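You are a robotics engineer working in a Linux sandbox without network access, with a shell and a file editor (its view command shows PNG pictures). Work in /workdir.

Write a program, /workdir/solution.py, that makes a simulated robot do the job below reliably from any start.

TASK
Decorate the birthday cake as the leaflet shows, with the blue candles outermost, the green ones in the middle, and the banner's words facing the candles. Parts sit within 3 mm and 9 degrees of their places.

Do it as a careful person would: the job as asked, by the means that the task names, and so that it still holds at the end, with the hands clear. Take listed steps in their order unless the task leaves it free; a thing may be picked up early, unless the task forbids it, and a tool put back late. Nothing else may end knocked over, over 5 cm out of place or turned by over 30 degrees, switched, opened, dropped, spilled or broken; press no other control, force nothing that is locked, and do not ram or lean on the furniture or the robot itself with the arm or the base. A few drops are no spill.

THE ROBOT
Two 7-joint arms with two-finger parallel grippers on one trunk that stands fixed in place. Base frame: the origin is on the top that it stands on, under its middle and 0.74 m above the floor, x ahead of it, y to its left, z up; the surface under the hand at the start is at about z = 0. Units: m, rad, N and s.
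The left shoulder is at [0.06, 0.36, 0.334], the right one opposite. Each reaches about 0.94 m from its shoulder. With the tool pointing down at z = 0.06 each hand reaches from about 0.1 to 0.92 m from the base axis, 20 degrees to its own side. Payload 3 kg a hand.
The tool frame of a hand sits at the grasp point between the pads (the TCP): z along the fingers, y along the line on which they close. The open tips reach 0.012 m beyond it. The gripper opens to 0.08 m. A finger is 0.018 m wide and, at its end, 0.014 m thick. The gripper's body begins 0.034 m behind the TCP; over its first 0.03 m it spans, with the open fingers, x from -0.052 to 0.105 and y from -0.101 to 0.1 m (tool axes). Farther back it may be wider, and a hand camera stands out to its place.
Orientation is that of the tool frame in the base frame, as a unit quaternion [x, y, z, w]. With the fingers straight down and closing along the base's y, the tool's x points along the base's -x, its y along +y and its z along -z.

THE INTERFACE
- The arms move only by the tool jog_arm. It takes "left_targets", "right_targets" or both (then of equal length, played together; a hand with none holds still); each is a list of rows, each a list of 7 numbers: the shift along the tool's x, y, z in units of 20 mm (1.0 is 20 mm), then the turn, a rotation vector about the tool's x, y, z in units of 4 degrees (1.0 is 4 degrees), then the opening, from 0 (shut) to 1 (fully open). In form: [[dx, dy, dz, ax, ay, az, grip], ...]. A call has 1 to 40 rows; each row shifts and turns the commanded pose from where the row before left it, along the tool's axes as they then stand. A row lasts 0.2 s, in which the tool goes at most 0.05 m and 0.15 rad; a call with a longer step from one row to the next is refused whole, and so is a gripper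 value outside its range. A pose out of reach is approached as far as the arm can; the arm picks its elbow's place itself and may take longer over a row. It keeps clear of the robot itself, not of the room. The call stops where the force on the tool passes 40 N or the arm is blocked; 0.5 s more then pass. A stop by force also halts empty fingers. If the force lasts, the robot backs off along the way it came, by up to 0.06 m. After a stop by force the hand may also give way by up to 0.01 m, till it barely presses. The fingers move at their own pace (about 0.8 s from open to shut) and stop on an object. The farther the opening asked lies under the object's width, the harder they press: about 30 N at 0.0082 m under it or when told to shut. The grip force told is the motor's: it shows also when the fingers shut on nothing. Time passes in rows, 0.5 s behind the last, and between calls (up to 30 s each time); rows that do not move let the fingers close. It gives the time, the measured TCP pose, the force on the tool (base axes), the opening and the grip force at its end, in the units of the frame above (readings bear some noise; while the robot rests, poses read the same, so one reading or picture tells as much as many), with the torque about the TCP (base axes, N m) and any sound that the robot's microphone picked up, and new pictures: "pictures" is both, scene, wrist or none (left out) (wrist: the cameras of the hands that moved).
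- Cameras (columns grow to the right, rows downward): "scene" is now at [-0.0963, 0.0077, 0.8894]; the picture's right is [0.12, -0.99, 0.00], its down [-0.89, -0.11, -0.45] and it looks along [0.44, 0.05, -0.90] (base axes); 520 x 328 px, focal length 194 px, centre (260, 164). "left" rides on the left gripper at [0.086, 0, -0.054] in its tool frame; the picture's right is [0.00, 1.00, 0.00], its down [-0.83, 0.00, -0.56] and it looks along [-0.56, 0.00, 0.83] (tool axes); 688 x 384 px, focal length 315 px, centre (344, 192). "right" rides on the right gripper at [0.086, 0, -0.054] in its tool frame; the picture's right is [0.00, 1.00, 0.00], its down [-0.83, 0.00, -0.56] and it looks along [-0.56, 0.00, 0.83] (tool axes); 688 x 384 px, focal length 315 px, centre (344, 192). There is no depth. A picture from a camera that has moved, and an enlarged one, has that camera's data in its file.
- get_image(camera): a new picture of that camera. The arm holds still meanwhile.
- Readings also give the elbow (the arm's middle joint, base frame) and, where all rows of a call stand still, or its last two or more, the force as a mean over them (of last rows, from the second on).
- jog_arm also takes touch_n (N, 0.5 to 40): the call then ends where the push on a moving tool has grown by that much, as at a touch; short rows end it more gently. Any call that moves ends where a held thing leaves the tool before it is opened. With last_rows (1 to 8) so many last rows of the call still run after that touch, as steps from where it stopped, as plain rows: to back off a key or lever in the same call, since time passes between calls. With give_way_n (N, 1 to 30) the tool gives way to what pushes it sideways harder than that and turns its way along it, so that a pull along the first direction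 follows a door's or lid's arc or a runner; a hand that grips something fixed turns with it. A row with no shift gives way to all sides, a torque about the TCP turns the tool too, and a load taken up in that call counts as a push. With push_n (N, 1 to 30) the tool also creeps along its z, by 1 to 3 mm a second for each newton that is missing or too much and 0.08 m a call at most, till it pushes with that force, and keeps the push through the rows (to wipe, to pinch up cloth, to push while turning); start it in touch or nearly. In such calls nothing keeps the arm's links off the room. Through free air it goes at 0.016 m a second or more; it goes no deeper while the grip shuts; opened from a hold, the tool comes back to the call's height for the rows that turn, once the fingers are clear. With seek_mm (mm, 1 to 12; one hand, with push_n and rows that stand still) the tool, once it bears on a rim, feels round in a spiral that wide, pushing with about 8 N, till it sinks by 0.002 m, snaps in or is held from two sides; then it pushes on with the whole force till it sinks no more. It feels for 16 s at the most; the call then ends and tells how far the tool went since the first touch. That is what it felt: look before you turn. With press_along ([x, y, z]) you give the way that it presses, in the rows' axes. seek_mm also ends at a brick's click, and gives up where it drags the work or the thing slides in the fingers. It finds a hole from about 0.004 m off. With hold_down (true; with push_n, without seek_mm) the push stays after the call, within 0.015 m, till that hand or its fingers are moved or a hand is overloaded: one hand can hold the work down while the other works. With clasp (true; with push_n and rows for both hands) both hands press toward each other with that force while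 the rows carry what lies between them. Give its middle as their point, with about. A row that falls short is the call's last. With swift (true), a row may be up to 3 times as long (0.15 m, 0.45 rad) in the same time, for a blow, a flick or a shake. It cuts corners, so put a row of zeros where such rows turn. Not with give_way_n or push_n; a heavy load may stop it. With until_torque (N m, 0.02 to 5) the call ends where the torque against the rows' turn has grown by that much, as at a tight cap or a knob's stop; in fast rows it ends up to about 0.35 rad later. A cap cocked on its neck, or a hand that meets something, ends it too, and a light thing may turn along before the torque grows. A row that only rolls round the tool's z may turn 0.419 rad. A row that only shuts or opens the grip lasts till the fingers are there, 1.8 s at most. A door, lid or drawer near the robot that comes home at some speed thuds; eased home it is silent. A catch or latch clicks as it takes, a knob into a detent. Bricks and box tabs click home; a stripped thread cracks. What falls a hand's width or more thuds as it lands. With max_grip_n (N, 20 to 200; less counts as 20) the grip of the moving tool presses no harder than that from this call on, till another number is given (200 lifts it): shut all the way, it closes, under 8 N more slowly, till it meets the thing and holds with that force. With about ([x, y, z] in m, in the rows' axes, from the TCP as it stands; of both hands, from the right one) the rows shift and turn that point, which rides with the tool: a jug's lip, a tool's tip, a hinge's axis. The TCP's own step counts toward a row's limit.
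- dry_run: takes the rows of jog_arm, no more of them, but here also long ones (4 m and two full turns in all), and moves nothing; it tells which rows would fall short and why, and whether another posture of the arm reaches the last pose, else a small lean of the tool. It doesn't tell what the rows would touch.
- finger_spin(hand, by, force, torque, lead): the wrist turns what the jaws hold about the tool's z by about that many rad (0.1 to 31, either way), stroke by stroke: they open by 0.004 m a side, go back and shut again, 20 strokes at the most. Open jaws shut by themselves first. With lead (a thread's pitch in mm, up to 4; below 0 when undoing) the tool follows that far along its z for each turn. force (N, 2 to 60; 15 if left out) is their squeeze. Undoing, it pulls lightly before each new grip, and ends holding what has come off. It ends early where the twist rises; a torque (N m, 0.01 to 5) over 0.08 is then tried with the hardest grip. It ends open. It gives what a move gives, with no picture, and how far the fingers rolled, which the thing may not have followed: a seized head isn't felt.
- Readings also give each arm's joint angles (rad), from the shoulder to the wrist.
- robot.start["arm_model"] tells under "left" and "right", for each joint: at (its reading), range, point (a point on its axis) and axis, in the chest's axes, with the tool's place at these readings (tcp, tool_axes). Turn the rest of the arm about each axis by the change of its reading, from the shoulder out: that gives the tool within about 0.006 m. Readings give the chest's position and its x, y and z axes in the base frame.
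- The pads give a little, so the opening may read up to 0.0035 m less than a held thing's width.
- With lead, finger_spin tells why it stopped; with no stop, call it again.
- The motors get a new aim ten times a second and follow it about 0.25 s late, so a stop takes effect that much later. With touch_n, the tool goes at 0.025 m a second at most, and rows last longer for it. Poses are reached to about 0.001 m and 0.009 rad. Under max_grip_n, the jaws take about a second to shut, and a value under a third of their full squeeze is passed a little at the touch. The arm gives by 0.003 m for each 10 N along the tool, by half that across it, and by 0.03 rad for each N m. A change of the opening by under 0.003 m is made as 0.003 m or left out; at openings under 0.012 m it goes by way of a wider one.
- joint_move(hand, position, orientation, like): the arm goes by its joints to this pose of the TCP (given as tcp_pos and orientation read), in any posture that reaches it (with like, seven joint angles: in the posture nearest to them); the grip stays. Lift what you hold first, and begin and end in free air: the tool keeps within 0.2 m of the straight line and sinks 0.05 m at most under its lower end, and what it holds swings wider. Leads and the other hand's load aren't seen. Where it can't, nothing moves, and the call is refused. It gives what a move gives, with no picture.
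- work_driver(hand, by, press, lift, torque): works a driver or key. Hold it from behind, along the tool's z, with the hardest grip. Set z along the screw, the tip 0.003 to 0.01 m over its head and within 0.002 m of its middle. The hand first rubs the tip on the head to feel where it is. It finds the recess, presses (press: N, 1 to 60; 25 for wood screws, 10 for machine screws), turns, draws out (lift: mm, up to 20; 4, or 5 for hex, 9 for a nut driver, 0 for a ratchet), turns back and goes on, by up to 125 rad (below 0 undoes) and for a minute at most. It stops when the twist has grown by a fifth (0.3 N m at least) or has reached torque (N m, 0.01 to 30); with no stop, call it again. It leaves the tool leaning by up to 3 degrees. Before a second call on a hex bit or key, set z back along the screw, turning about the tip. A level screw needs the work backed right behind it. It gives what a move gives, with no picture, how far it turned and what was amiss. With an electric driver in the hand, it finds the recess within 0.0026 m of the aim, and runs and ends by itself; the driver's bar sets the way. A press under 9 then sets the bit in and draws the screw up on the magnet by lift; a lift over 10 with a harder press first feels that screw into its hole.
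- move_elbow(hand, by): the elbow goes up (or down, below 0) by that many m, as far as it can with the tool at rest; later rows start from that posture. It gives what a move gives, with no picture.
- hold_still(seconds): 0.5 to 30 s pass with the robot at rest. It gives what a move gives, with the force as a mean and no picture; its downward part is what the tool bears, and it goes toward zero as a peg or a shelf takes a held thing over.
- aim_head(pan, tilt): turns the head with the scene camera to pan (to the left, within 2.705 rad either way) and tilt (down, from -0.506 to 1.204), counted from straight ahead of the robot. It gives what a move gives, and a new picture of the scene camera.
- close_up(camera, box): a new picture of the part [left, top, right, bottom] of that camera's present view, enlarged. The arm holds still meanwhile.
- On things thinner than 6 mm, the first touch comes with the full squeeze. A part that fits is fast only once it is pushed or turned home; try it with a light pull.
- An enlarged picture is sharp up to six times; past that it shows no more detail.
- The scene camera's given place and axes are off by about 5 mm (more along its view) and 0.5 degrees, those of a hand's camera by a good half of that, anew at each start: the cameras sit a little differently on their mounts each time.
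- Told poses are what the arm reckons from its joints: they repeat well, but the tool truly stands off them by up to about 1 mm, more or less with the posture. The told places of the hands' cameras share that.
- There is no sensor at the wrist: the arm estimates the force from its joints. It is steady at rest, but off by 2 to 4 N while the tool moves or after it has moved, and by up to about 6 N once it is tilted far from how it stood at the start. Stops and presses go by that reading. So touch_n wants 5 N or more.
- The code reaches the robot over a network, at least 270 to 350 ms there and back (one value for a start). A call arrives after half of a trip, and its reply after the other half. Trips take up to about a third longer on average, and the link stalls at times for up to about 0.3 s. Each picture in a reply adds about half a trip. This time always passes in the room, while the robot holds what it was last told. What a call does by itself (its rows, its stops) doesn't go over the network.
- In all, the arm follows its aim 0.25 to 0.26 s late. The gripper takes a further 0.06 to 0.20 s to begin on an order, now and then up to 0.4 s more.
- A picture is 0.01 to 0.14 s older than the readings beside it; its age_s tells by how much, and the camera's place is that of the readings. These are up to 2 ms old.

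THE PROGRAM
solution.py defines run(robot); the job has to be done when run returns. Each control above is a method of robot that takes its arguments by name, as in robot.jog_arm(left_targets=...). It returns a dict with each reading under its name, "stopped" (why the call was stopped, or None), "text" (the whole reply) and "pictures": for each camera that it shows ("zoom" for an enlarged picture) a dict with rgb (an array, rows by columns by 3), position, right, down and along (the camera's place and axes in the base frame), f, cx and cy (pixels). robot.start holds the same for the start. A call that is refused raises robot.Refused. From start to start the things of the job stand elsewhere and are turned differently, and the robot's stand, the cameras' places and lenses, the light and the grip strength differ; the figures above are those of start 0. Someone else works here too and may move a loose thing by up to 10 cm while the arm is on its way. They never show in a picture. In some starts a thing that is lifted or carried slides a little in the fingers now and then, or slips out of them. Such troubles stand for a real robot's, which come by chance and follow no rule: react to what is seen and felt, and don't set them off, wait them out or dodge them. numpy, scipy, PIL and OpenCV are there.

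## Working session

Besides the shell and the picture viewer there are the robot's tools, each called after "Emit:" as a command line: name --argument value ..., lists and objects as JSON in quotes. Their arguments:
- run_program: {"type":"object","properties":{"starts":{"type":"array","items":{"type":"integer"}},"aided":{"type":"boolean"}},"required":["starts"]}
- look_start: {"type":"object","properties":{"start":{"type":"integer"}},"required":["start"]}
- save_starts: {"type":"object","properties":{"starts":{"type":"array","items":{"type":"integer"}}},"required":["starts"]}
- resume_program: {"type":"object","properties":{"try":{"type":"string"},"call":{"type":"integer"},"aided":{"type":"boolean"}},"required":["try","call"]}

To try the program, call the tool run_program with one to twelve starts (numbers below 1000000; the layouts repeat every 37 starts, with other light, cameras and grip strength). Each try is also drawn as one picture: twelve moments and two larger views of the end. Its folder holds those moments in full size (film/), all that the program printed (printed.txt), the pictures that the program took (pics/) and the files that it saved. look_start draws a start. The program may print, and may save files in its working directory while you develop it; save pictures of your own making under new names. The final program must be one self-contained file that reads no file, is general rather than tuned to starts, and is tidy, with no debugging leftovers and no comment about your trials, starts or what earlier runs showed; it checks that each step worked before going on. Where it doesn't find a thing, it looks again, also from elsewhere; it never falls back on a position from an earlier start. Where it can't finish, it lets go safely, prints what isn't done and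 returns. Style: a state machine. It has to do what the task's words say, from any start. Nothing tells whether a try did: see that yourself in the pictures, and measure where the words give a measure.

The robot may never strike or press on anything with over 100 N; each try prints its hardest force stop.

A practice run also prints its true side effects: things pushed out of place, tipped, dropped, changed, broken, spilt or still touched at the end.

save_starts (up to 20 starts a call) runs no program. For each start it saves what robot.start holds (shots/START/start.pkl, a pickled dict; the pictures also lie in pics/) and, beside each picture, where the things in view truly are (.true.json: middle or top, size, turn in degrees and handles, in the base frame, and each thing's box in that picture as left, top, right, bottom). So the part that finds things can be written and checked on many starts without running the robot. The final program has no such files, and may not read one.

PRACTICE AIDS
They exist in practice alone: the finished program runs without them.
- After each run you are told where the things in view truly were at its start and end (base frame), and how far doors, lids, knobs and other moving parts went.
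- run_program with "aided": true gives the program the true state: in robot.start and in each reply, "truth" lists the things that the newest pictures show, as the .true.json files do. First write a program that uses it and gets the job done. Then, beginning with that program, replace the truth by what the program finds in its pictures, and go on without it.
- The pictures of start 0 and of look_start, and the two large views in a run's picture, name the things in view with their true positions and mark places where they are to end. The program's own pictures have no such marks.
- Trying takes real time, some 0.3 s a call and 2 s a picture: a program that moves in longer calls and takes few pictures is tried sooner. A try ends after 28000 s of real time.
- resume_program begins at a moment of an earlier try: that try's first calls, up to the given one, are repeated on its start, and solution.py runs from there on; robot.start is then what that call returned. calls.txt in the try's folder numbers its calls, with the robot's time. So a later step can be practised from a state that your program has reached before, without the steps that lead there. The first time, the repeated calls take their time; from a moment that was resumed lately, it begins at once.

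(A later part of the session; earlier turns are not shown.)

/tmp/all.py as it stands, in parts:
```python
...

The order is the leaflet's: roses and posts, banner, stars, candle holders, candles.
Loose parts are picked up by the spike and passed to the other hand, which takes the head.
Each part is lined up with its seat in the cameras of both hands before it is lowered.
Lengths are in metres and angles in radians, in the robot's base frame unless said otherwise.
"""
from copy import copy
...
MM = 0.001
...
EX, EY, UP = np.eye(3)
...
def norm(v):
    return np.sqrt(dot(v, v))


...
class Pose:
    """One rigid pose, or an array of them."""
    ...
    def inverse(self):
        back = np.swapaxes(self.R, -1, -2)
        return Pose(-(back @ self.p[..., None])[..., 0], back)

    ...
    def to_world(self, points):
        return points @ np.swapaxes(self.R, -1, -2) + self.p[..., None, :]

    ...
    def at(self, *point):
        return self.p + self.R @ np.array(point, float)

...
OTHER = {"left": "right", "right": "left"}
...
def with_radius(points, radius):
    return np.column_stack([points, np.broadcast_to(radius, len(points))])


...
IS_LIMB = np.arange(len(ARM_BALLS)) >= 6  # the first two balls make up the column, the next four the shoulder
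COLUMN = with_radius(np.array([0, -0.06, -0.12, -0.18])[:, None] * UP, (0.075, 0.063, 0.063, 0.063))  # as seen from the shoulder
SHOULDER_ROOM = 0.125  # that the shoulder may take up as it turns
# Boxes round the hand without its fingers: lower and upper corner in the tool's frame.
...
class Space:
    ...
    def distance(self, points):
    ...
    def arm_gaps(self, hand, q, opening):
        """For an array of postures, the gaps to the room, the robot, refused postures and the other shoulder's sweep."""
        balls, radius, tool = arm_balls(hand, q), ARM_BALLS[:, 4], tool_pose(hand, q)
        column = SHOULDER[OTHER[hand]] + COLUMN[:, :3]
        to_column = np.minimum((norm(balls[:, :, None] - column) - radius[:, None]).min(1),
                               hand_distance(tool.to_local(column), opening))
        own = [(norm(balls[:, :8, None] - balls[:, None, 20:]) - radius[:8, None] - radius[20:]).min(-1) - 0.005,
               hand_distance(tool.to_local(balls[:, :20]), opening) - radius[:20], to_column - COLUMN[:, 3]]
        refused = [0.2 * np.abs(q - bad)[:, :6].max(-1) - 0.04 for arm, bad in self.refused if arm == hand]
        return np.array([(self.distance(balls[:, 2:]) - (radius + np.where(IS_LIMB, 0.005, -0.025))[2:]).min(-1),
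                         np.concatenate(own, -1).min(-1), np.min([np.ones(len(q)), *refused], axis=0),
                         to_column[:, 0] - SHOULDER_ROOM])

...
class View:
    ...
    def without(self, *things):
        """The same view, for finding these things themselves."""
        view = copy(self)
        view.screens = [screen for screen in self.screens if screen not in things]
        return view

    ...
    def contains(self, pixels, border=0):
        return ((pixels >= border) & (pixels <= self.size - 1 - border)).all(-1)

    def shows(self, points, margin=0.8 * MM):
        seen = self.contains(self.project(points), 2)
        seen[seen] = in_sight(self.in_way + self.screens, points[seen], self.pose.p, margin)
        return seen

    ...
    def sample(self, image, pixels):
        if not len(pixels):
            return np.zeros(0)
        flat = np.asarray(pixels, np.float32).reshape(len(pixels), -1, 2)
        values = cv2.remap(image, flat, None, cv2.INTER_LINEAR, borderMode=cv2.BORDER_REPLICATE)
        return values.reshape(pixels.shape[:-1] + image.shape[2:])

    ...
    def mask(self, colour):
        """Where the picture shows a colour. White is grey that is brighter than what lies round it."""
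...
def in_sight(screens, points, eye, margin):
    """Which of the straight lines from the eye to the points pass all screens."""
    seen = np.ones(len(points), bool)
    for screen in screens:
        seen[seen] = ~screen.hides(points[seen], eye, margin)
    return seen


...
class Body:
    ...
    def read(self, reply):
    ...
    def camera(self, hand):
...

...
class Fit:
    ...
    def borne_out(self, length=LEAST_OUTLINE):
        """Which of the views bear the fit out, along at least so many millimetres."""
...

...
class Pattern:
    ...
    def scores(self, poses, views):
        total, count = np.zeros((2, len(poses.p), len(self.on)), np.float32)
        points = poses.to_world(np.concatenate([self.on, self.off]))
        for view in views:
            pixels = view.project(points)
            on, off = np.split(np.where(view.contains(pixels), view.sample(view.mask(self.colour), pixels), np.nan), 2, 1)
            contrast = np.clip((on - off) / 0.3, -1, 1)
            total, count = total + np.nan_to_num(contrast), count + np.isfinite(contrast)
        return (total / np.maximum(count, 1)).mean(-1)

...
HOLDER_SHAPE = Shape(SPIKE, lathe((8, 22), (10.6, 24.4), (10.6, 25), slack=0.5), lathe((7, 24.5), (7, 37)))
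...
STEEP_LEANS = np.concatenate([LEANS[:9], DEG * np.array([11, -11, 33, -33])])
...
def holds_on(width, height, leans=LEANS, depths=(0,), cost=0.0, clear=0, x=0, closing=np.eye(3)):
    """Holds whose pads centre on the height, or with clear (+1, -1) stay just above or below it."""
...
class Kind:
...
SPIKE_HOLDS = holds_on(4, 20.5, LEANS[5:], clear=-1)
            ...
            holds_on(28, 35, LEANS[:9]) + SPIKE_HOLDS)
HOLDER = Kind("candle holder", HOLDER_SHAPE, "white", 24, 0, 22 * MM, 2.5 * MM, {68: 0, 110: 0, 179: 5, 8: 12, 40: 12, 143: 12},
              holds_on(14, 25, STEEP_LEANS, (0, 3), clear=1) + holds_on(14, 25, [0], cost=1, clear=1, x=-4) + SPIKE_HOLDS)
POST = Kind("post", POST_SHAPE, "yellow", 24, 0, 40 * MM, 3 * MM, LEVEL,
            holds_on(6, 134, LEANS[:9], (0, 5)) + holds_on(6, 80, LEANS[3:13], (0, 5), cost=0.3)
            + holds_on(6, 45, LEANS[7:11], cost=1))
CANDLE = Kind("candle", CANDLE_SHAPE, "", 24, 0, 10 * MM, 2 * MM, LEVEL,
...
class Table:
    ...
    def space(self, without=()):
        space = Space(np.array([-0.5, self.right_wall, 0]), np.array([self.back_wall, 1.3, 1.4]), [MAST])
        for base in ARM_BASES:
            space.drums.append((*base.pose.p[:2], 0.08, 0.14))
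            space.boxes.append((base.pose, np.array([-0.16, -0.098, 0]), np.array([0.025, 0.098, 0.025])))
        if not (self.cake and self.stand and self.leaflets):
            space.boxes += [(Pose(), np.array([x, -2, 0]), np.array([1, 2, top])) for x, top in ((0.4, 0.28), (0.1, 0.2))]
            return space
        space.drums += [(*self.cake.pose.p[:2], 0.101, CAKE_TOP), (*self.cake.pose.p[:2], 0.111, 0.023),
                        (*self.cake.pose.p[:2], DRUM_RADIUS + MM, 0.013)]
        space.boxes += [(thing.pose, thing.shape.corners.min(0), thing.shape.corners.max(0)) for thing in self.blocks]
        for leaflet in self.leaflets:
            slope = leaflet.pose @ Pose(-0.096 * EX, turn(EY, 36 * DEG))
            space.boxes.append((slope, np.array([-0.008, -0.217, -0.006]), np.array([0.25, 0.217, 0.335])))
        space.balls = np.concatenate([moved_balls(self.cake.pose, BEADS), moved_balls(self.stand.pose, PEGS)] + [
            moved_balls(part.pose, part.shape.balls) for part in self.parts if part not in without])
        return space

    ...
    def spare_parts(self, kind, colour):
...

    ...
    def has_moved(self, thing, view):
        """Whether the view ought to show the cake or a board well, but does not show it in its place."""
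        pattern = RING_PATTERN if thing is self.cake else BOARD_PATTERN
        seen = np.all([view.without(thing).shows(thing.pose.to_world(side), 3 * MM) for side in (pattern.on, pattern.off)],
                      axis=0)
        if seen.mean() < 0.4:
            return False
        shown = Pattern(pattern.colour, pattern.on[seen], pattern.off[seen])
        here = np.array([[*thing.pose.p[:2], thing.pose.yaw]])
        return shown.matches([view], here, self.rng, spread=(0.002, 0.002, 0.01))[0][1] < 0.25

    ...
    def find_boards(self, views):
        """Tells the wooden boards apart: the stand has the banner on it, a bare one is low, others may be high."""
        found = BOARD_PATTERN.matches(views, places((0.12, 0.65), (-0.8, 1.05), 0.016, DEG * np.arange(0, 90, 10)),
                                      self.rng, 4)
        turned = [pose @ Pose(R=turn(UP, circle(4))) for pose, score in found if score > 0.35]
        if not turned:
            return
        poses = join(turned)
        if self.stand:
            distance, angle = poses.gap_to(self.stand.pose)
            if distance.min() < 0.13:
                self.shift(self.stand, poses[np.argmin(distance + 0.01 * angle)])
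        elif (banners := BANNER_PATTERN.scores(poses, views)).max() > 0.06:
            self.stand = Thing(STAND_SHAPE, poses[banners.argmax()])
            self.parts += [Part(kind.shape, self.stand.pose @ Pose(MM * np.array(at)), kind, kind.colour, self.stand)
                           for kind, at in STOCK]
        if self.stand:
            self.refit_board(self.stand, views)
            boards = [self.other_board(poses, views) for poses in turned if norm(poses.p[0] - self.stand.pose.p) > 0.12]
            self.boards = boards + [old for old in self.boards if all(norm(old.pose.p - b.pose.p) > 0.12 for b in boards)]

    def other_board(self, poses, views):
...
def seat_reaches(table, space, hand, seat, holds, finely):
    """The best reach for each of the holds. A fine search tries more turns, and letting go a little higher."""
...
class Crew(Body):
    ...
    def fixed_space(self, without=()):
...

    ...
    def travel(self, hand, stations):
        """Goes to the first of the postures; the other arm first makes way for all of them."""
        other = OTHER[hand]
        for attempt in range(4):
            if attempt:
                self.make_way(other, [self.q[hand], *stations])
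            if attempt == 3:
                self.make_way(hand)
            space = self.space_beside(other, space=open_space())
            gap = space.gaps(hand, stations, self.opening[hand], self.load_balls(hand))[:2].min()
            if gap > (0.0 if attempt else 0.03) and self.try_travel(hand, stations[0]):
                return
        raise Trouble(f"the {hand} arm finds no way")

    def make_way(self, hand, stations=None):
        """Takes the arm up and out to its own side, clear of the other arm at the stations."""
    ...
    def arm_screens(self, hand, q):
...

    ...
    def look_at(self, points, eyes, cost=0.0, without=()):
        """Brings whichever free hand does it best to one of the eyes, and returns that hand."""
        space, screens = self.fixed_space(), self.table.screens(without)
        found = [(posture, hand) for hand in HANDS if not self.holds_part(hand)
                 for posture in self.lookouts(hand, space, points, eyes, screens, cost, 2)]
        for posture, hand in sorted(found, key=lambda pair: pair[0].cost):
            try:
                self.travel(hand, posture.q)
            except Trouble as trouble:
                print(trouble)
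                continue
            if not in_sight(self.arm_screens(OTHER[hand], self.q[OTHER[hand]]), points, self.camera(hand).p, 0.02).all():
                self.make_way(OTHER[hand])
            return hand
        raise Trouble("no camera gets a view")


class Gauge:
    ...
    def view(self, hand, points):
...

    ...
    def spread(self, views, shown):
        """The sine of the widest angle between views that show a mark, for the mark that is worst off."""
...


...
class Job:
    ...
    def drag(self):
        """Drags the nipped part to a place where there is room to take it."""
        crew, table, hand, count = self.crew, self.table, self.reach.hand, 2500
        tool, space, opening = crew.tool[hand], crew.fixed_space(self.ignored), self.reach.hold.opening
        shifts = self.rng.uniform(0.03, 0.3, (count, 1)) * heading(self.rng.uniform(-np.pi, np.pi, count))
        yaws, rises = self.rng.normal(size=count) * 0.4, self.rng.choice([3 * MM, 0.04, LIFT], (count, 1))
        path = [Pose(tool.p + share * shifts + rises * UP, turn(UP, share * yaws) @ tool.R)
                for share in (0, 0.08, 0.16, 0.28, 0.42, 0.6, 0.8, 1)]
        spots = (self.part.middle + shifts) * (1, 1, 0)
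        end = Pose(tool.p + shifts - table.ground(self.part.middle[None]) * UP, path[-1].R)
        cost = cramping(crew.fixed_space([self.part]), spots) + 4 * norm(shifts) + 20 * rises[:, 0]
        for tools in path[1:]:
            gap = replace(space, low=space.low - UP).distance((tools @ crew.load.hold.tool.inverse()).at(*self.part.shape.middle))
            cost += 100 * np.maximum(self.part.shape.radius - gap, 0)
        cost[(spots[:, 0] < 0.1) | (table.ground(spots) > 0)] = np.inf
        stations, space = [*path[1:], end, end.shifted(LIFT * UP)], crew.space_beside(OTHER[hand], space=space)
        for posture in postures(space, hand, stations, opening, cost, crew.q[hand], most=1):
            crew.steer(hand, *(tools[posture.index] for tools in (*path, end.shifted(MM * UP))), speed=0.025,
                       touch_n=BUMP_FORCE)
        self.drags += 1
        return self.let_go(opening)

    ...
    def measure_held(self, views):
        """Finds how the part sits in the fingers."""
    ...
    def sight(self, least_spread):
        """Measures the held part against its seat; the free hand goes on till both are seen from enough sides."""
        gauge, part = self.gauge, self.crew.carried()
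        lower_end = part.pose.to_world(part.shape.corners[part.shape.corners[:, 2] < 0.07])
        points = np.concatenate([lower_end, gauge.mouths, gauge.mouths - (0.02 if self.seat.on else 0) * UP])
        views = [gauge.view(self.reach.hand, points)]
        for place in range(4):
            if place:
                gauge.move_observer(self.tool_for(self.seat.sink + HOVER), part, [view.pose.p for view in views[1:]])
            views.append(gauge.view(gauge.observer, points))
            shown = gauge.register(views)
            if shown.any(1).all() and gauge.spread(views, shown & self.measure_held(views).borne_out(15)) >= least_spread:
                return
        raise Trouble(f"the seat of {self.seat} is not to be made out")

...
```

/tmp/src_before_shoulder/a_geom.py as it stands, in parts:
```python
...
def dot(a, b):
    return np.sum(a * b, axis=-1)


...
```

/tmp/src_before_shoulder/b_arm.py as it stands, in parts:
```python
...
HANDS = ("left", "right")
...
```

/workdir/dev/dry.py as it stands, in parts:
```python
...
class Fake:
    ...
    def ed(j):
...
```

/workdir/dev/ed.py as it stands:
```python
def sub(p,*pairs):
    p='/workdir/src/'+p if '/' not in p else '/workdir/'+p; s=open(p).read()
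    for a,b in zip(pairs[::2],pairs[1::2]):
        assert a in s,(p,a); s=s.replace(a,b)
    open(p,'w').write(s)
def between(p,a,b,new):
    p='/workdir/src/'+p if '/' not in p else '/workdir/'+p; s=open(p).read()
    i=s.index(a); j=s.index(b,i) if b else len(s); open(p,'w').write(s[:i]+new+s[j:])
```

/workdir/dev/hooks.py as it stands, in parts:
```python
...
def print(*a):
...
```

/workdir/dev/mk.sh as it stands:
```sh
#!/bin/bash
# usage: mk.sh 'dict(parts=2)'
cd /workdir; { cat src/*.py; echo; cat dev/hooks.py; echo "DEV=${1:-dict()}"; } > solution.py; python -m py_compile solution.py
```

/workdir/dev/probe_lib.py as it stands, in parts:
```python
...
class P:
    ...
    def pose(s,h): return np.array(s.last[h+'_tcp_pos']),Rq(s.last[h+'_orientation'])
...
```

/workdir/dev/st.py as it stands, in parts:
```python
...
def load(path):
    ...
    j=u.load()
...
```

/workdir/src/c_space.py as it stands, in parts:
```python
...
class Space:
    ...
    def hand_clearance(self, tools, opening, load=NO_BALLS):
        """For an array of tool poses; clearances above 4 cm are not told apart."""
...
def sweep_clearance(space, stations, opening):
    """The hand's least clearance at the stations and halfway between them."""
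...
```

```bash
cd /workdir; cat > /tmp/e1.py <<'EOF'
exec(open('/workdir/dev/ed.py').read())
sub('c_space.py','''COLUMN = with_radius(np.array([0, -0.06, -0.12, -0.18])[:, None] * UP, (0.075, 0.063, 0.063, 0.063))  # as seen from the shoulder
''','''COLUMN = np.array([(0, 0, 0, .075), (0, 0, -.06, .063), (0, 0, -.12, .063), (0, 0, -.18, .063)])  # under a shoulder
''','''For an array of postures, the gaps to the room, the robot, refused postures and the other shoulder's sweep.''','''For an array of postures, the gaps to the room, the robot, refused postures and the other shoulder.''')
sub('e_fit.py','''            on, off = np.split(np.where(view.contains(pixels), view.sample(view.mask(self.colour), pixels), np.nan), 2, 1)
''','''            values = np.where(view.contains(pixels), view.sample(view.mask(self.colour), pixels), np.nan)
            on, off = np.split(values, 2, 1)
''')
sub('f_kit.py','''HOLDER = Kind("candle holder", HOLDER_SHAPE, "white", 24, 0, 22 * MM, 2.5 * MM, {68: 0, 110: 0, 179: 5, 8: 12, 40: 12, 143: 12},
              holds_on(14, 25, STEEP_LEANS, (0, 3), clear=1) + holds_on(14, 25, [0], cost=1, clear=1, x=-4) + SPIKE_HOLDS)
''','''HOLDER = Kind("candle holder", HOLDER_SHAPE, "white", 24, 0, 22 * MM, 2.5 * MM,
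              {68: 0, 110: 0, 179: 5, 8: 12, 40: 12, 143: 12},
              holds_on(14, 25, STEEP_LEANS, (0, 3), clear=1) + holds_on(14, 25, [0], cost=1, clear=1, x=-4)
              + SPIKE_HOLDS)
''')
sub('g_table.py','''            space.boxes += [(Pose(), np.array([x, -2, 0]), np.array([1, 2, top])) for x, top in ((0.4, 0.28), (0.1, 0.2))]
''','''            for x, top in ((0.4, 0.28), (0.1, 0.2)):
                space.boxes.append((Pose(), np.array([x, -2, 0]), np.array([1, 2, top])))
''','''        seen = np.all([view.without(thing).shows(thing.pose.to_world(side), 3 * MM) for side in (pattern.on, pattern.off)],
                      axis=0)
''','''        on, off = (view.without(thing).shows(thing.pose.to_world(side), 3 * MM) for side in (pattern.on, pattern.off))
        seen = on & off
''','''            self.boards = boards + [old for old in self.boards if all(norm(old.pose.p - b.pose.p) > 0.12 for b in boards)]
''','''            unseen = [old for old in self.boards if all(norm(old.pose.p - new.pose.p) > 0.12 for new in boards)]
            self.boards = boards + unseen
''')
sub('i_crew.py','''            if not in_sight(self.arm_screens(OTHER[hand], self.q[OTHER[hand]]), points, self.camera(hand).p, 0.02).all():
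                self.make_way(OTHER[hand])
''','''            other = OTHER[hand]
            if not in_sight(self.arm_screens(other, self.q[other]), points, self.camera(hand).p, 0.02).all():
                self.make_way(other)
''')
sub('j_job.py','''            gap = replace(space, low=space.low - UP).distance((tools @ crew.load.hold.tool.inverse()).at(*self.part.shape.middle))
            cost += 100 * np.maximum(self.part.shape.radius - gap, 0)
''','''            middles = (tools @ crew.load.hold.tool.inverse()).at(*self.part.shape.middle)
            cost += 100 * np.maximum(self.part.shape.radius - replace(space, low=space.low - UP).distance(middles), 0)
''','''            if shown.any(1).all() and gauge.spread(views, shown & self.measure_held(views).borne_out(15)) >= least_spread:
                return
''','''            if shown.any(1).all():
                if gauge.spread(views, shown & self.measure_held(views).borne_out(15)) >= least_spread:
                    return
''')
sub('a_geom.py','''The order is the leaflet's: roses and posts, banner, stars, candle holders, candles.
Loose parts are picked up by the spike and passed to the other hand, which takes the head.
Each part is lined up with its seat in the cameras of both hands before it is lowered.
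''','''The order is the leaflet's: roses and posts, banner, stars, candle holders, candles.
Things are found by fitting their outlines to the pictures of the hands' cameras. A part is taken with a hold from
which it can be seated, or is passed from hand to hand till it is so held. One that offers no hold is first dragged
or raked into the open. Each part is lined up with its seat in both cameras, lowered gently, and looked at again.
''')
EOF
python /tmp/e1.py; cat src/*.py > /tmp/all.py; python dev/lint.py /tmp/all.py; python -m py_compile /tmp/all.py; timeout 570 dev/dd.sh 4:8:14 18:8:14 | cut -c1-200
```

```text
(no output)
```

```bash
cd /workdir; pkill -f dry.py; cat /tmp/dry/4:8:14.txt /tmp/dry/18:8:14.txt; export OMP_NUM_THREADS=1; (V=1 timeout 400 python -u dev/dry.py 4:8:14 > /tmp/a.txt 2>&1 &  V=1 timeout 400 python -u dev/dry.py 18:8:14 > /tmp/b.txt 2>&1; wait); cut -c1-150 /tmp/a.txt | grep -v "^carry\|^insert\|^check"; cut -c1-150 /tmp/b.txt | grep -v "^carry\|^insert\|^check"
```

```text
seed 4 lay 4 yaw 0 done 14 cpu 348 passes 5 moves 63 {'choose': 182, 'plan': 49, 'approach': 72, 'hand_over': 10, 'align': 18, 'drag': 11}
    T 1 candle h(-50.2, -50.2):approach:the right arm finds no way
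    N 2 dragged candle holder  0
choose None 
plan the white candle holder at (-68.6, -18.4) mm 
approach the white candle holder at (-68.6, -18.4) mm ('right', 4, 90, np.float64(9.5))
hand_over the white candle holder at (-68.6, -18.4) mm 
align the white candle holder at (-68.6, -18.4) mm ('left', 14, 3, np.float64(6.3))
choose the white candle holder at (-68.6, -18.4) mm 
plan the white candle holder at (-50.2, -50.2) mm 
approach the white candle holder at (-50.2, -50.2) mm ('right', 4, 90, np.float64(7.5))
!! the right arm finds no way
recover the white candle holder at (-50.2, -50.2) mm 
choose the white candle holder at (-50.2, -50.2) mm 
plan the white candle holder at (-50.2, -50.2) mm 
approach the white candle holder at (-50.2, -50.2) mm ('right', 4, 114, np.float64(7.1))
hand_over the white candle holder at (-50.2, -50.2) mm 
align the white candle holder at (-50.2, -50.2) mm ('left', 14, 33, np.float64(3.7))
choose the white candle holder at (-50.2, -50.2) mm 
plan the white candle holder at (-18.4, -68.6) mm 
approach the white candle holder at (-18.4, -68.6) mm ('right', 4, 114, np.float64(5.2))
hand_over the white candle holder at (-18.4, -68.6) mm 
align the white candle holder at (-18.4, -68.6) mm ('left', 14, 33, np.float64(1.4))
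choose the white candle holder at (-18.4, -68.6) mm 
plan the white candle holder at (18.4, -68.6) mm 
approach the white candle holder at (18.4, -68.6) mm ('left', 4, 158, np.float64(4.8))
hand_over the white candle holder at (18.4, -68.6) mm 
align the white candle holder at (18.4, -68.6) mm ('right', 14, 34, np.float64(1.2))
choose the white candle holder at (18.4, -68.6) mm 
plan the white candle holder at (50.2, -50.2) mm 
approach the white candle holder at (50.2, -50.2) mm ('left', 4, 114, np.float64(4.9))
hand_over the white candle holder at (50.2, -50.2) mm 
align the white candle holder at (50.2, -50.2) mm ('right', 14, 35, np.float64(0.5))
choose the white candle holder at (50.2, -50.2) mm 
plan the white candle holder at (68.6, -18.4) mm 
approach the white candle holder at (68.6, -18.4) mm ('right', 24, 95, np.float64(1.9))
drag the white candle holder at (68.6, -18.4) mm 
    dragged candle holder 0
choose the white candle holder at (68.6, -18.4) mm 
plan the white candle holder at (68.6, -18.4) mm 
approach the white candle holder at (68.6, -18.4) mm ('right', 36, 89, np.float64(1.9))
drag the white candle holder at (68.6, -18.4) mm 
    dragged candle holder 0
choose the white candle holder at (68.6, -18.4) mm 
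plan the white candle holder at (68.6, -18.4) mm 
approach the white candle holder at (68.6, -18.4) mm ('right', 14, 66, np.float64(3.3))
align the white candle holder at (68.6, -18.4) mm ('right', 14, 66, np.float64(2.3))
seed 4 lay 4 yaw 0 done 14 cpu 339 passes 5 moves 63 {'choose': 176, 'plan': 50, 'approach': 69, 'hand_over': 8, 'align': 18, 'drag': 13}
    T 1 candle h(-50.2, -50.2):approach:the right arm finds no way
    N 2 dragged candle holder  0
choose None 
plan the white candle holder at (-68.6, -18.4) mm 
approach the white candle holder at (-68.6, -18.4) mm ('left', 4, 90, np.float64(5.2))
hand_over the white candle holder at (-68.6, -18.4) mm 
align the white candle holder at (-68.6, -18.4) mm ('right', 14, 37, np.float64(2.2))
choose the white candle holder at (-68.6, -18.4) mm 
plan the white candle holder at (-50.2, -50.2) mm 
approach the white candle holder at (-50.2, -50.2) mm ('left', 4, 114, np.float64(8.2))
hand_over the white candle holder at (-50.2, -50.2) mm 
align the white candle holder at (-50.2, -50.2) mm ('right', 14, 12, np.float64(2.4))
choose the white candle holder at (-50.2, -50.2) mm 
plan the white candle holder at (-18.4, -68.6) mm 
approach the white candle holder at (-18.4, -68.6) mm ('right', 4, 90, np.float64(4.2))
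hand_over the white candle holder at (-18.4, -68.6) mm 
align the white candle holder at (-18.4, -68.6) mm ('left', 14, 1, np.float64(0.6))
choose the white candle holder at (-18.4, -68.6) mm 
plan the white candle holder at (18.4, -68.6) mm 
approach the white candle holder at (18.4, -68.6) mm ('right', 4, 90, np.float64(5.2))
hand_over the white candle holder at (18.4, -68.6) mm 
align the white candle holder at (18.4, -68.6) mm ('left', 14, 10, np.float64(1.1))
choose the white candle holder at (18.4, -68.6) mm 
plan the white candle holder at (50.2, -50.2) mm 
approach the white candle holder at (50.2, -50.2) mm ('left', 50, 151, np.float64(2.3))
drag the white candle holder at (50.2, -50.2) mm 
    dragged candle holder 0
choose the white candle holder at (50.2, -50.2) mm 
plan the white candle holder at (50.2, -50.2) mm 
approach the white candle holder at (50.2, -50.2) mm ('right', 4, 114, np.float64(5.0))
hand_over the white candle holder at (50.2, -50.2) mm 
align the white candle holder at (50.2, -50.2) mm ('left', 14, 13, np.float64(0.9))
choose the white candle holder at (50.2, -50.2) mm 
plan the white candle holder at (68.6, -18.4) mm 
!! no hand gets at the candle holder
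recover the white candle holder at (68.6, -18.4) mm 
choose the white candle holder at (68.6, -18.4) mm 
plan the green candle in the stand 
approach the green candle in the stand ('right', 8, 22, np.float64(0.5))
rake the green candle in the stand 
hand_over the green candle in the stand 
rake the green candle in the stand 
hand_over the green candle in the stand 
rake the green candle in the stand 
hand_over the green candle in the stand 
rake the green candle in the stand 
hand_over the green candle in the stand 
rake the green candle in the stand 
```

```bash
cd /workdir; export OMP_NUM_THREADS=1; cat > /tmp/e1.py <<'EOF'
exec(open('/workdir/dev/ed.py').read())
between('c_space.py','def sweep_clearance','def postures','''def sweep_clearance(space, stations, opening):
    """The hand's least clearance at the stations and halfway between them; deep overlaps are not told apart."""
    halves = [Pose((a.p + b.p) / 2, a.R) for a, b in zip(stations, stations[1:])]
    least = np.ones(len(stations[0].p))
    for tools in sorted([*stations, *halves], key=lambda tools: tools.p[:, 2].mean()):
        live = least > -MM
        if live.any():
            least[live] = np.minimum(least[live], space.hand_clearance(tools[live], opening))
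    return least


''')
EOF
python /tmp/e1.py; cat > /tmp/t1.py <<'EOF'
exec(open('/workdir/dev/st.py').read())
import time,glob,cProfile,pstats
pr=cProfile.Profile()
for f in ('023_start78/states/0741','023_start78/states/0371','023_start77/states/0368'):
    j=load(glob.glob(f'/workdir/runs/{f}_*.pkl')[0]); t=j.table
    seat=[s for s in t.seats if not s.part][0]; sp=j.crew.fixed_space(t.spare_parts(seat.kind,seat.colour))
    t0=time.process_time(); pr.enable(); c={h:seat_reaches(t,sp,h,seat,seat.kind.holds,True) for h in HANDS}; pr.disable()
    print(round(time.process_time()-t0,1),[(len(v),round(v[0].cost,1) if v else None) for v in c.values()])
pstats.Stats(pr).sort_stats('cumtime').print_stats(18)
EOF
python /tmp/t1.py | cut -c1-140; sed -n 1,107p src/b_arm.py
```

```text
17.7 [(2, np.float64(4.1)), (1, np.float64(3.8))]
7.9 [(1, np.float64(7.5)), (0, None)]
13.7 [(25, np.float64(0.2)), (25, np.float64(0.5))]
         1146841 function calls in 39.347 seconds

   Ordered by: cumulative time
   List reduced from 235 to 18 due to restriction <18>

   ncalls  tottime  percall  cumtime  percall filename:lineno(function)
        6    0.004    0.001   39.165    6.527 /workdir/dev/_all.py:1751(seat_reaches)
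        6    0.002    0.000   38.128    6.355 /workdir/dev/_all.py:1673(reaches)
       10    0.403    0.040   38.101    3.810 /workdir/dev/_all.py:451(postures)
      396    0.057    0.000   18.542    0.047 /workdir/dev/_all.py:440(sweep_clearance)
     1311    0.948    0.001   18.228    0.014 /workdir/dev/_all.py:375(hand_clearance)
     1459    4.865    0.003    8.574    0.006 /workdir/dev/_all.py:353(solid_distance)
     1959    0.184    0.000    7.930    0.004 /workdir/dev/_all.py:302(hand_distance)
    41447    7.613    0.000    7.613    0.000 /workdir/dev/_all.py:295(box_distance)
       40    2.494    0.062    6.975    0.174 /workdir/dev/_all.py:209(joints_for)
      148    0.077    0.001    6.936    0.047 /workdir/dev/_all.py:390(arm_gaps)
    61440    6.487    0.000    6.487    0.000 {method 'reduce' of 'numpy.ufunc' objects}
      148    4.762    0.032    6.219    0.042 /workdir/dev/_all.py:366(distance)
    39878    0.882    0.000    5.526    0.000 /workdir/dev/_all.py:39(dot)
    37248    0.319    0.000    4.743    0.000 /workdir/dev/_all.py:43(norm)
       10    0.052    0.005    4.529    0.453 /workdir/dev/_all.py:427(strain_of)
       10    0.161    0.016    4.325    0.433 /workdir/dev/_all.py:186(elbow_swivel)


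# ---------------------------------------------------------------- the arms

HANDS = ("left", "right")
OTHER = {"left": "right", "right": "left"}
SIDE = {"left": 1.0, "right": -1.0}
SHOULDER = {hand: np.array([0.06, 0.36 * SIDE[hand], 0.334]) for hand in HANDS}
LINKS = ((0, 0, 0), (0, 0, -1), (0, 0.316, 1), (0.0825, 0, 1),
         (-0.0825, 0.384, -1), (0, 0, 1), (0.088, 0, 1))  # offset, length, quarter twists
WRIST_TO_TOOL = 0.207
JOINT_LOW = np.array([-2.862, -1.727, -2.862, 0.105, -2.862, -0.575, -3.647])
JOINT_HIGH = np.array([2.862, 1.727, 2.862, 3.036, 2.862, 3.124, 2.076])
FULL_OPENING = 0.08


def link_poses(hand, q):
    """The frames of the seven links and of the tool, along the last array axis."""
    mirror = -SIDE[hand]
    angles = q * np.array([mirror, 1, mirror, -1, mirror, -1, mirror]) + np.pi * (np.arange(7) == 5)
    x, y, z, p = (np.broadcast_to(v, q.shape[:-1] + (3,)) for v in (EX, EY, UP, SHOULDER[hand]))
    places, axes = [], []
    for i, (offset, length, twist) in enumerate(LINKS):
        if twist:
            y, z = twist * z, -twist * y
        p = p + offset * x + length * z
        c, s = np.cos(angles[..., i, None]), np.sin(angles[..., i, None])
        x, y = c * x + s * y, c * y - s * x
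        places.append(p)
        axes.append(np.stack([x, y, z], -1))
    places.append(p + WRIST_TO_TOOL * z)
    axes.append(np.stack([-x, -y, z], -1))
    return Pose(np.stack(places, -2), np.stack(axes, -3))


def tool_pose(hand, q):
    links = link_poses(hand, q)
    return Pose(links.p[..., 7, :], links.R[..., 7, :, :])


def elbow_swivel(hand, q):
    """How far the elbow is swung from its highest place, about the shoulder-wrist line."""
    links = link_poses(hand, q)
    line, elbow = unit(links.p[..., 4, :] - SHOULDER[hand]), links.p[..., 3, :] - SHOULDER[hand]
    top = unit(UP - line[..., 2:] * line)
    return np.arctan2(dot(elbow, np.cross(line, top)), dot(elbow, top))


def natural_wrist(hand, tool):
    """The flange's place from the shoulder, and the usual direction of the last link's offset."""
    flange = tool.p - WRIST_TO_TOOL * tool.z - SHOULDER[hand]
    lean = unit(flange) - 0.7 * UP
    return flange, unit(lean - dot(lean, tool.z)[..., None] * tool.z)


def twist_of(hand, q):
    """The arm's free motion as one number: the elbow's swivel plus the wrist's turn round the tool."""
    links, tool = link_poses(hand, q), tool_pose(hand, q)
    _, usual = natural_wrist(hand, tool)
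    offset = links.x[..., 5, :]
    return elbow_swivel(hand, q) + np.arctan2(dot(offset, np.cross(usual, tool.z)), dot(offset, usual))


def joints_for(hand, tool, twist):
    """Inverse kinematics for a given twist (see twist_of); NaN where the pose is out of reach."""
    flange, usual = natural_wrist(hand, tool)
    z7, sideways = tool.z, np.cross(usual, tool.z)
    upper, lower = np.hypot(0.316, 0.0825), np.hypot(0.384, 0.0825)
    twist = np.asarray(twist, float)[..., None] + 0 * flange[..., :1]
    spin, before = 0.3 * twist, None
    for _ in range(9):
        x6 = np.cos(spin) * usual + np.sin(spin) * sideways
        wrist = flange - 0.088 * x6
        reach = norm(wrist)[..., None]
        line = wrist / reach
        top = unit(UP - line[..., 2:] * line)
        out = np.cos(twist - spin) * top + np.sin(twist - spin) * np.cross(line, top)
        cosine = np.clip((upper ** 2 + reach ** 2 - lower ** 2) / (2 * upper * reach), -1, 1)
        elbow = cosine * line + np.sqrt(1 - cosine ** 2) * out
        z4, z6 = np.cross(line, out), np.cross(z7, x6)
        forearm = unit(wrist - upper * elbow)
        z5 = (0.384 * forearm - 0.0825 * np.cross(z4, forearm)) / lower
        skew = dot(z5, z6)[..., None]
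        slope = 1.5 if before is None else (skew - before[1]) / (spin - before[0] + 1e-12)
        before = spin, skew
        spin = spin - np.clip(skew / np.maximum(slope, 0.2), -0.5, 0.5)
    z3 = (0.316 * elbow + 0.0825 * np.cross(z4, elbow)) / upper
    x3 = np.cross(z3, z4)
    q1, q2 = np.arctan2(z3[..., 1], z3[..., 0]), np.arccos(np.clip(z3[..., 2], -1, 1))
    z2 = heading(q1 + np.pi / 2)
    q3 = np.arctan2(dot(x3, z2), dot(x3, np.cross(z2, z3)))
    flip = np.abs(q3) > np.pi / 2
    q1, q2, q3 = wrap(q1 + flip * np.pi), np.where(flip, -q2, q2), wrap(q3 + flip * np.pi)
    q4 = np.arctan2(dot(z5, x3), dot(z5, z3)) % (2 * np.pi)
    q5 = np.arctan2(dot(z6, np.cross(z5, z4)), dot(z6, z4))
    q6 = np.arctan2(dot(z5, x6), dot(z5, z7))
    mirror = -SIDE[hand]
    q7 = wrap(mirror * np.arctan2(-dot(tool.x, z6), -dot(tool.x, x6)) + np.pi / 4) - np.pi / 4
    q = np.stack([mirror * q1, q2, mirror * q3, q4, mirror * q5, q6, q7], -1)
    failed = (np.abs(skew[..., 0]) > 1e-3) | (reach[..., 0] > upper + lower - 0.004)
    return np.where(failed[..., None], np.nan, q)


def joint_room(q):
    """The distance to the nearest joint limit or stretched posture; negative when out of reach."""
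    room = np.minimum(q - JOINT_LOW, JOINT_HIGH - q).min(-1)
    return np.nan_to_num(np.minimum(room, q[..., 3] - 0.6), nan=-1.0)
```

```bash
cd /workdir; export OMP_NUM_THREADS=1; cat > /tmp/e1.py <<'EOF'
exec(open('/workdir/dev/ed.py').read())
sub('a_geom.py','return np.sum(a * b, axis=-1)','return np.einsum("...i,...i->...", a, b)')
EOF
python /tmp/e1.py; python /tmp/t1.py | head -3; (V=1 timeout 450 python -u dev/dry.py 18:3:4 > /tmp/a.txt 2>&1 &  V=1 timeout 450 python -u dev/dry.py 1:8:14 > /tmp/b.txt 2>&1; wait); cut -c1-150 /tmp/a.txt | grep -v "^carry\|^insert\|^check"; cut -c1-150 /tmp/b.txt | grep -v "^carry\|^insert\|^check\|^choose\|^plan"
```

```text
21.1 [(2, np.float64(4.1)), (1, np.float64(3.8))]
7.9 [(1, np.float64(7.5)), (0, None)]
12.0 [(25, np.float64(0.2)), (25, np.float64(0.5))]
choose None 
plan the yellow post at (-60, 48) mm 
approach the yellow post at (-60, 48) mm ('right', 6, 22, np.float64(0.4))
rake the yellow post at (-60, 48) mm 
    raked candle holder [ 193. -394.   13.]
rake the yellow post at (-60, 48) mm 
    raked candle holder [ 210. -417.   13.]
rake the yellow post at (-60, 48) mm 
    raked candle holder [ 230. -432.   13.]
align the yellow post at (-60, 48) mm ('right', 6, 25, np.float64(0.1))
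seed 18 lay 18 yaw -90 done 4 cpu 120 passes 0 moves 10 {'carry': 56, 'rake': 57}
    N 1 raked candle holder [ 193. -394.    13.]
    N 1 raked candle holder [ 210. -417.    13.]
    N 1 raked candle holder [ 230. -432.    13.]
approach the white candle holder at (-68.6, -18.4) mm ('left', 4, 135, np.float64(3.7))
hand_over the white candle holder at (-68.6, -18.4) mm 
align the white candle holder at (-68.6, -18.4) mm ('right', 14, 24, np.float64(0.4))
approach the white candle holder at (-50.2, -50.2) mm ('right', 4, 135, np.float64(4.0))
hand_over the white candle holder at (-50.2, -50.2) mm 
align the white candle holder at (-50.2, -50.2) mm ('left', 14, 1, np.float64(0.3))
approach the white candle holder at (-18.4, -68.6) mm ('right', 50, 67, np.float64(2.3))
drag the white candle holder at (-18.4, -68.6) mm 
    dragged candle holder 0
approach the white candle holder at (-18.4, -68.6) mm ('right', 14, 66, np.float64(7.7))
align the white candle holder at (-18.4, -68.6) mm ('right', 14, 65, np.float64(4.6))
    poor view fit_seated check candle holder [ 8. 77. 76.] right 14 65 (-18.4, -68.6)
approach the white candle holder at (18.4, -68.6) mm ('left', 50, 68, np.float64(4.1))
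drag the white candle holder at (18.4, -68.6) mm 
    dragged candle holder 0
approach the white candle holder at (18.4, -68.6) mm ('right', 24, 88, np.float64(3.2))
drag the white candle holder at (18.4, -68.6) mm 
    dragged candle holder 0
approach the white candle holder at (18.4, -68.6) mm ('left', 14, 66, np.float64(3.8))
align the white candle holder at (18.4, -68.6) mm ('left', 14, 66, np.float64(2.7))
approach the white candle holder at (50.2, -50.2) mm ('right', 24, 87, np.float64(1.2))
drag the white candle holder at (50.2, -50.2) mm 
    dragged candle holder 0
approach the white candle holder at (50.2, -50.2) mm ('right', 4, 90, np.float64(4.3))
hand_over the white candle holder at (50.2, -50.2) mm 
align the white candle holder at (50.2, -50.2) mm ('left', 14, 33, np.float64(0.7))
!! no hand gets at the candle holder
recover the white candle holder at (68.6, -18.4) mm 
approach the green candle in the stand ('left', 8, 22, np.float64(0.4))
rake the green candle in the stand 
hand_over the green candle in the stand 
rake the green candle in the stand 
hand_over the green candle in the stand 
rake the green candle in the stand 
hand_over the green candle in the stand 
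rake the green candle in the stand 
hand_over the green candle in the stand 
rake the green candle in the stand 
    raked candle holder [174. 391.  13.]
rake the green candle in the stand 
hand_over the green candle in the stand 
!! no hand finds a hold that brings the candle to its seat
recover the green candle in the stand 
rake the green candle in the stand 
hand_over the green candle in the stand 
hand_over the green candle in the stand 
align the green candle in the stand ('left', 8, 22, np.float64(0.2))
!! no hand gets at the candle holder
recover the white candle holder at (68.6, -18.4) mm 
!! no hand gets at the candle holder
recover the white candle holder at (68.6, -18.4) mm 
survey the white candle holder at (68.6, -18.4) mm 
!! no hand gets at the candle holder
recover the white candle holder at (68.6, -18.4) mm 
!! no hand gets at the candle holder
recover the white candle holder at (68.6, -18.4) mm 
!! no hand gets at the candle holder
recover the white candle holder at (68.6, -18.4) mm 
!! no hand gets at the candle holder
recover the white candle holder at (68.6, -18.4) mm 
survey the white candle holder at (68.6, -18.4) mm 
```

```bash
cd /workdir; for s in 92 75; do grep -a -n "== rake\|== search\|== drag\|fit_loose.*holder q=0.[789]\|is in place" runs/023_start$s/log.txt | cut -c1-165 | sed 's/ t=.*seat=/ /; s/sup=.*at=/at=/' | head -60; echo; done
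```

```text
16:  fit#7 fit_loose candle holder q=0.82 at=[ 225.8 -111.7   13.1] tilt=110.6
17:  fit#8 fit_loose candle holder q=0.88 at=[209.3 -16.2  13.2] tilt=111.9
18:  fit#9 fit_loose candle holder q=0.87 at=[ 270.5 -194.9   13.1] tilt=110.7
19:  fit#10 fit_loose candle holder q=0.92 at=[344.6 137.6  13.2] tilt=111.9
21:  fit#12 fit_loose candle holder q=0.80 at=[ 187.  -233.3   13. ] tilt=109.6
27:== search call=27 the red rose at (0, -14) mm
31:  fit#19 fit_loose candle holder q=0.70 at=[ 174.2 -373.8   12.9] tilt=110.5
78:the red rose at (0, -14) mm is in place
132:the red rose at (-34, 8) mm is in place
188:the red rose at (34, 8) mm is in place
205:== rake call=179 the yellow post at (-60, 48) mm
215:== search call=188 the yellow post at (-60, 48) mm
220:  fit#58 fit_loose candle holder q=0.88 at=[ 176.8 -366.8   13. ] tilt=110.2
223:== rake call=195 the yellow post at (-60, 48) mm
233:== search call=204 the yellow post at (-60, 48) mm
239:== search call=209 the yellow post at (-60, 48) mm
241:  fit#62 fit_loose candle holder q=0.87 at=[ 204.2 -447.6   13. ] tilt=110.9
244:== rake call=213 the yellow post at (-60, 48) mm
249:  fit#64 fit_loose candle holder q=0.94 at=[ 191.6 -451.3   13.3] tilt=111.0
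252:== rake call=220 the yellow post at (-60, 48) mm
261:== search call=227 the yellow post at (-60, 48) mm
264:  fit#67 fit_loose candle holder q=0.85 at=[ 131.5 -494.3   13. ] tilt=110.2
267:== rake call=232 the yellow post at (-60, 48) mm
275:== search call=239 the yellow post at (-60, 48) mm
279:  fit#70 fit_loose candle holder q=0.85 at=[ 120.7 -522.1   13.1] tilt=110.9
306:the yellow post at (-60, 48) mm is in place
345:the yellow post at (60, 48) mm is in place
466:the teal banner at (0, 48) mm is in place
506:the yellow star at (-60, 48) mm is in place
546:the yellow star at (60, 48) mm is in place
604:the white candle holder at (-68.6, -18.4) mm is in place
657:the white candle holder at (-50.2, -50.2) mm is in place
713:the white candle holder at (-18.4, -68.6) mm is in place
766:the white candle holder at (18.4, -68.6) mm is in place
781:== drag call=635 the white candle holder at (50.2, -50.2) mm
785:  fit#209 fit_loose candle holder q=0.95 at=[234.7 106.1  13.7] tilt=111.2
837:the white candle holder at (50.2, -50.2) mm is in place
856:== drag call=699 the white candle holder at (68.6, -18.4) mm
861:  fit#224 fit_loose candle holder q=0.94 at=[ 179.9 -637.5   37.3] tilt=109.8
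877:== drag call=715 the white candle holder at (68.6, -18.4) mm
883:== search call=720 the white candle holder at (68.6, -18.4) mm
885:  fit#228 fit_loose candle holder q=0.85 at=[ 229.2 -588.8   36.9] tilt=109.6
899:== drag call=731 the white candle holder at (68.6, -18.4) mm
915:  fit#235 fit_loose candle holder q=0.93 at=[ 190.6 -760.8   13.9] tilt=111.5

18:  fit#9 fit_loose candle holder q=0.93 at=[514.5 321.3  13.1] tilt=110.7
19:  fit#10 fit_loose candle holder q=0.89 at=[120.  177.1  13. ] tilt=110.7
20:  fit#11 fit_loose candle holder q=0.90 at=[175.3 366.6  13. ] tilt=110.8
21:  fit#12 fit_loose candle holder q=0.89 at=[254.  434.6   7.6] tilt=67.9
22:  fit#13 fit_loose candle holder q=0.97 at=[141.4  72.7   7.8] tilt=69.8
23:  fit#14 fit_loose candle holder q=0.77 at=[128.6  24.8  13.7] tilt=116.0
74:the red rose at (0, -14) mm is in place
126:the red rose at (-34, 8) mm is in place
180:the red rose at (34, 8) mm is in place
202:== rake call=173 the yellow post at (-60, 48) mm
209:== search call=179 the yellow post at (-60, 48) mm
213:  fit#55 fit_loose candle holder q=0.84 at=[177.7 365.4  13.1] tilt=110.7
216:== rake call=185 the yellow post at (-60, 48) mm
227:== search call=194 the yellow post at (-60, 48) mm
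231:  fit#59 fit_loose candle holder q=0.76 at=[177.3 376.8  13.3] tilt=112.4
234:== rake call=200 the yellow post at (-60, 48) mm
240:  fit#61 fit_loose candle holder q=0.85 at=[179.5 373.2  12.7] tilt=107.8
243:== rake call=208 the yellow post at (-60, 48) mm
248:  fit#63 fit_loose candle holder q=0.81 at=[185.2 387.4  13. ] tilt=110.4
251:== rake call=215 the yellow post at (-60, 48) mm
259:== search call=221 the yellow post at (-60, 48) mm
264:  fit#66 fit_loose candle holder q=0.93 at=[276.  391.3  12.9] tilt=108.1
286:the yellow post at (-60, 48) mm is in place
328:the yellow post at (60, 48) mm is in place
378:the teal banner at (0, 48) mm is in place
416:the yellow star at (-60, 48) mm is in place
453:the yellow star at (60, 48) mm is in place
508:the white candle holder at (-68.6, -18.4) mm is in place
562:the white candle holder at (-50.2, -50.2) mm is in place
635:the white candle holder at (-18.4, -68.6) mm is in place
684:== drag call=563 the white candle holder at (18.4, -68.6) mm
688:  fit#155 fit_loose candle holder q=0.91 at=[313.5 413.6   8. ] tilt=68.8
702:== drag call=578 the white candle holder at (18.4, -68.6) mm
706:  fit#158 fit_loose candle holder q=0.92 at=[184.5 132.7   8. ] tilt=69.4
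757:  fit#167 fit_loose candle holder q=0.91 at=[ 535.6 -410.8    7.9] tilt=68.7
824:  fit#177 fit_loose candle holder q=0.91 at=[510.4 272.9   8. ] tilt=69.1
873:the white candle holder at (18.4, -68.6) mm is in place
887:== drag call=706 the white candle holder at (50.2, -50.2) mm
891:  fit#192 fit_loose candle holder q=0.87 at=[325.5 381.5   8.1] tilt=68.6
906:== drag call=721 the white candle holder at (50.2, -50.2) mm
910:  fit#196 fit_loose candle holder q=0.92 at=[343.7 361.7   8.2] tilt=68.4
993:the white candle holder at (50.2, -50.2) mm is in place
1011:== drag call=805 the white candle holder at (68.6, -18.4) mm
1015:  fit#220 fit_loose candle holder q=0.87 at=[194.8 157.3  13. ] tilt=109.8
1064:the white candle holder at (68.6, -18.4) mm is in place
1102:the blue candle at (-68.6, -18.4) mm is in place
1141:the yellow candle at (-50.2, -50.2) mm is in place
1182:the green candle at (-18.4, -68.6) mm is in place
1222:the green candle at (18.4, -68.6) mm is in place
1260:the yellow candle at (50.2, -50.2) mm is in place
1298:the blue candle at (68.6, -18.4) mm is in place
```

```bash
cd /workdir; pkill -f dry.py; dev/mk.sh 'dict(troubles=16,real=7200)'; cat src/*.py > /tmp/all.py; python dev/lint.py /tmp/all.py; cp -r src /tmp/src_b26; (sleep 900; uptime; ps aux --sort=-%cpu | head -8 | cut -c1-150) > /tmp/ps.txt 2>&1 &
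```

```text
(no output)
```

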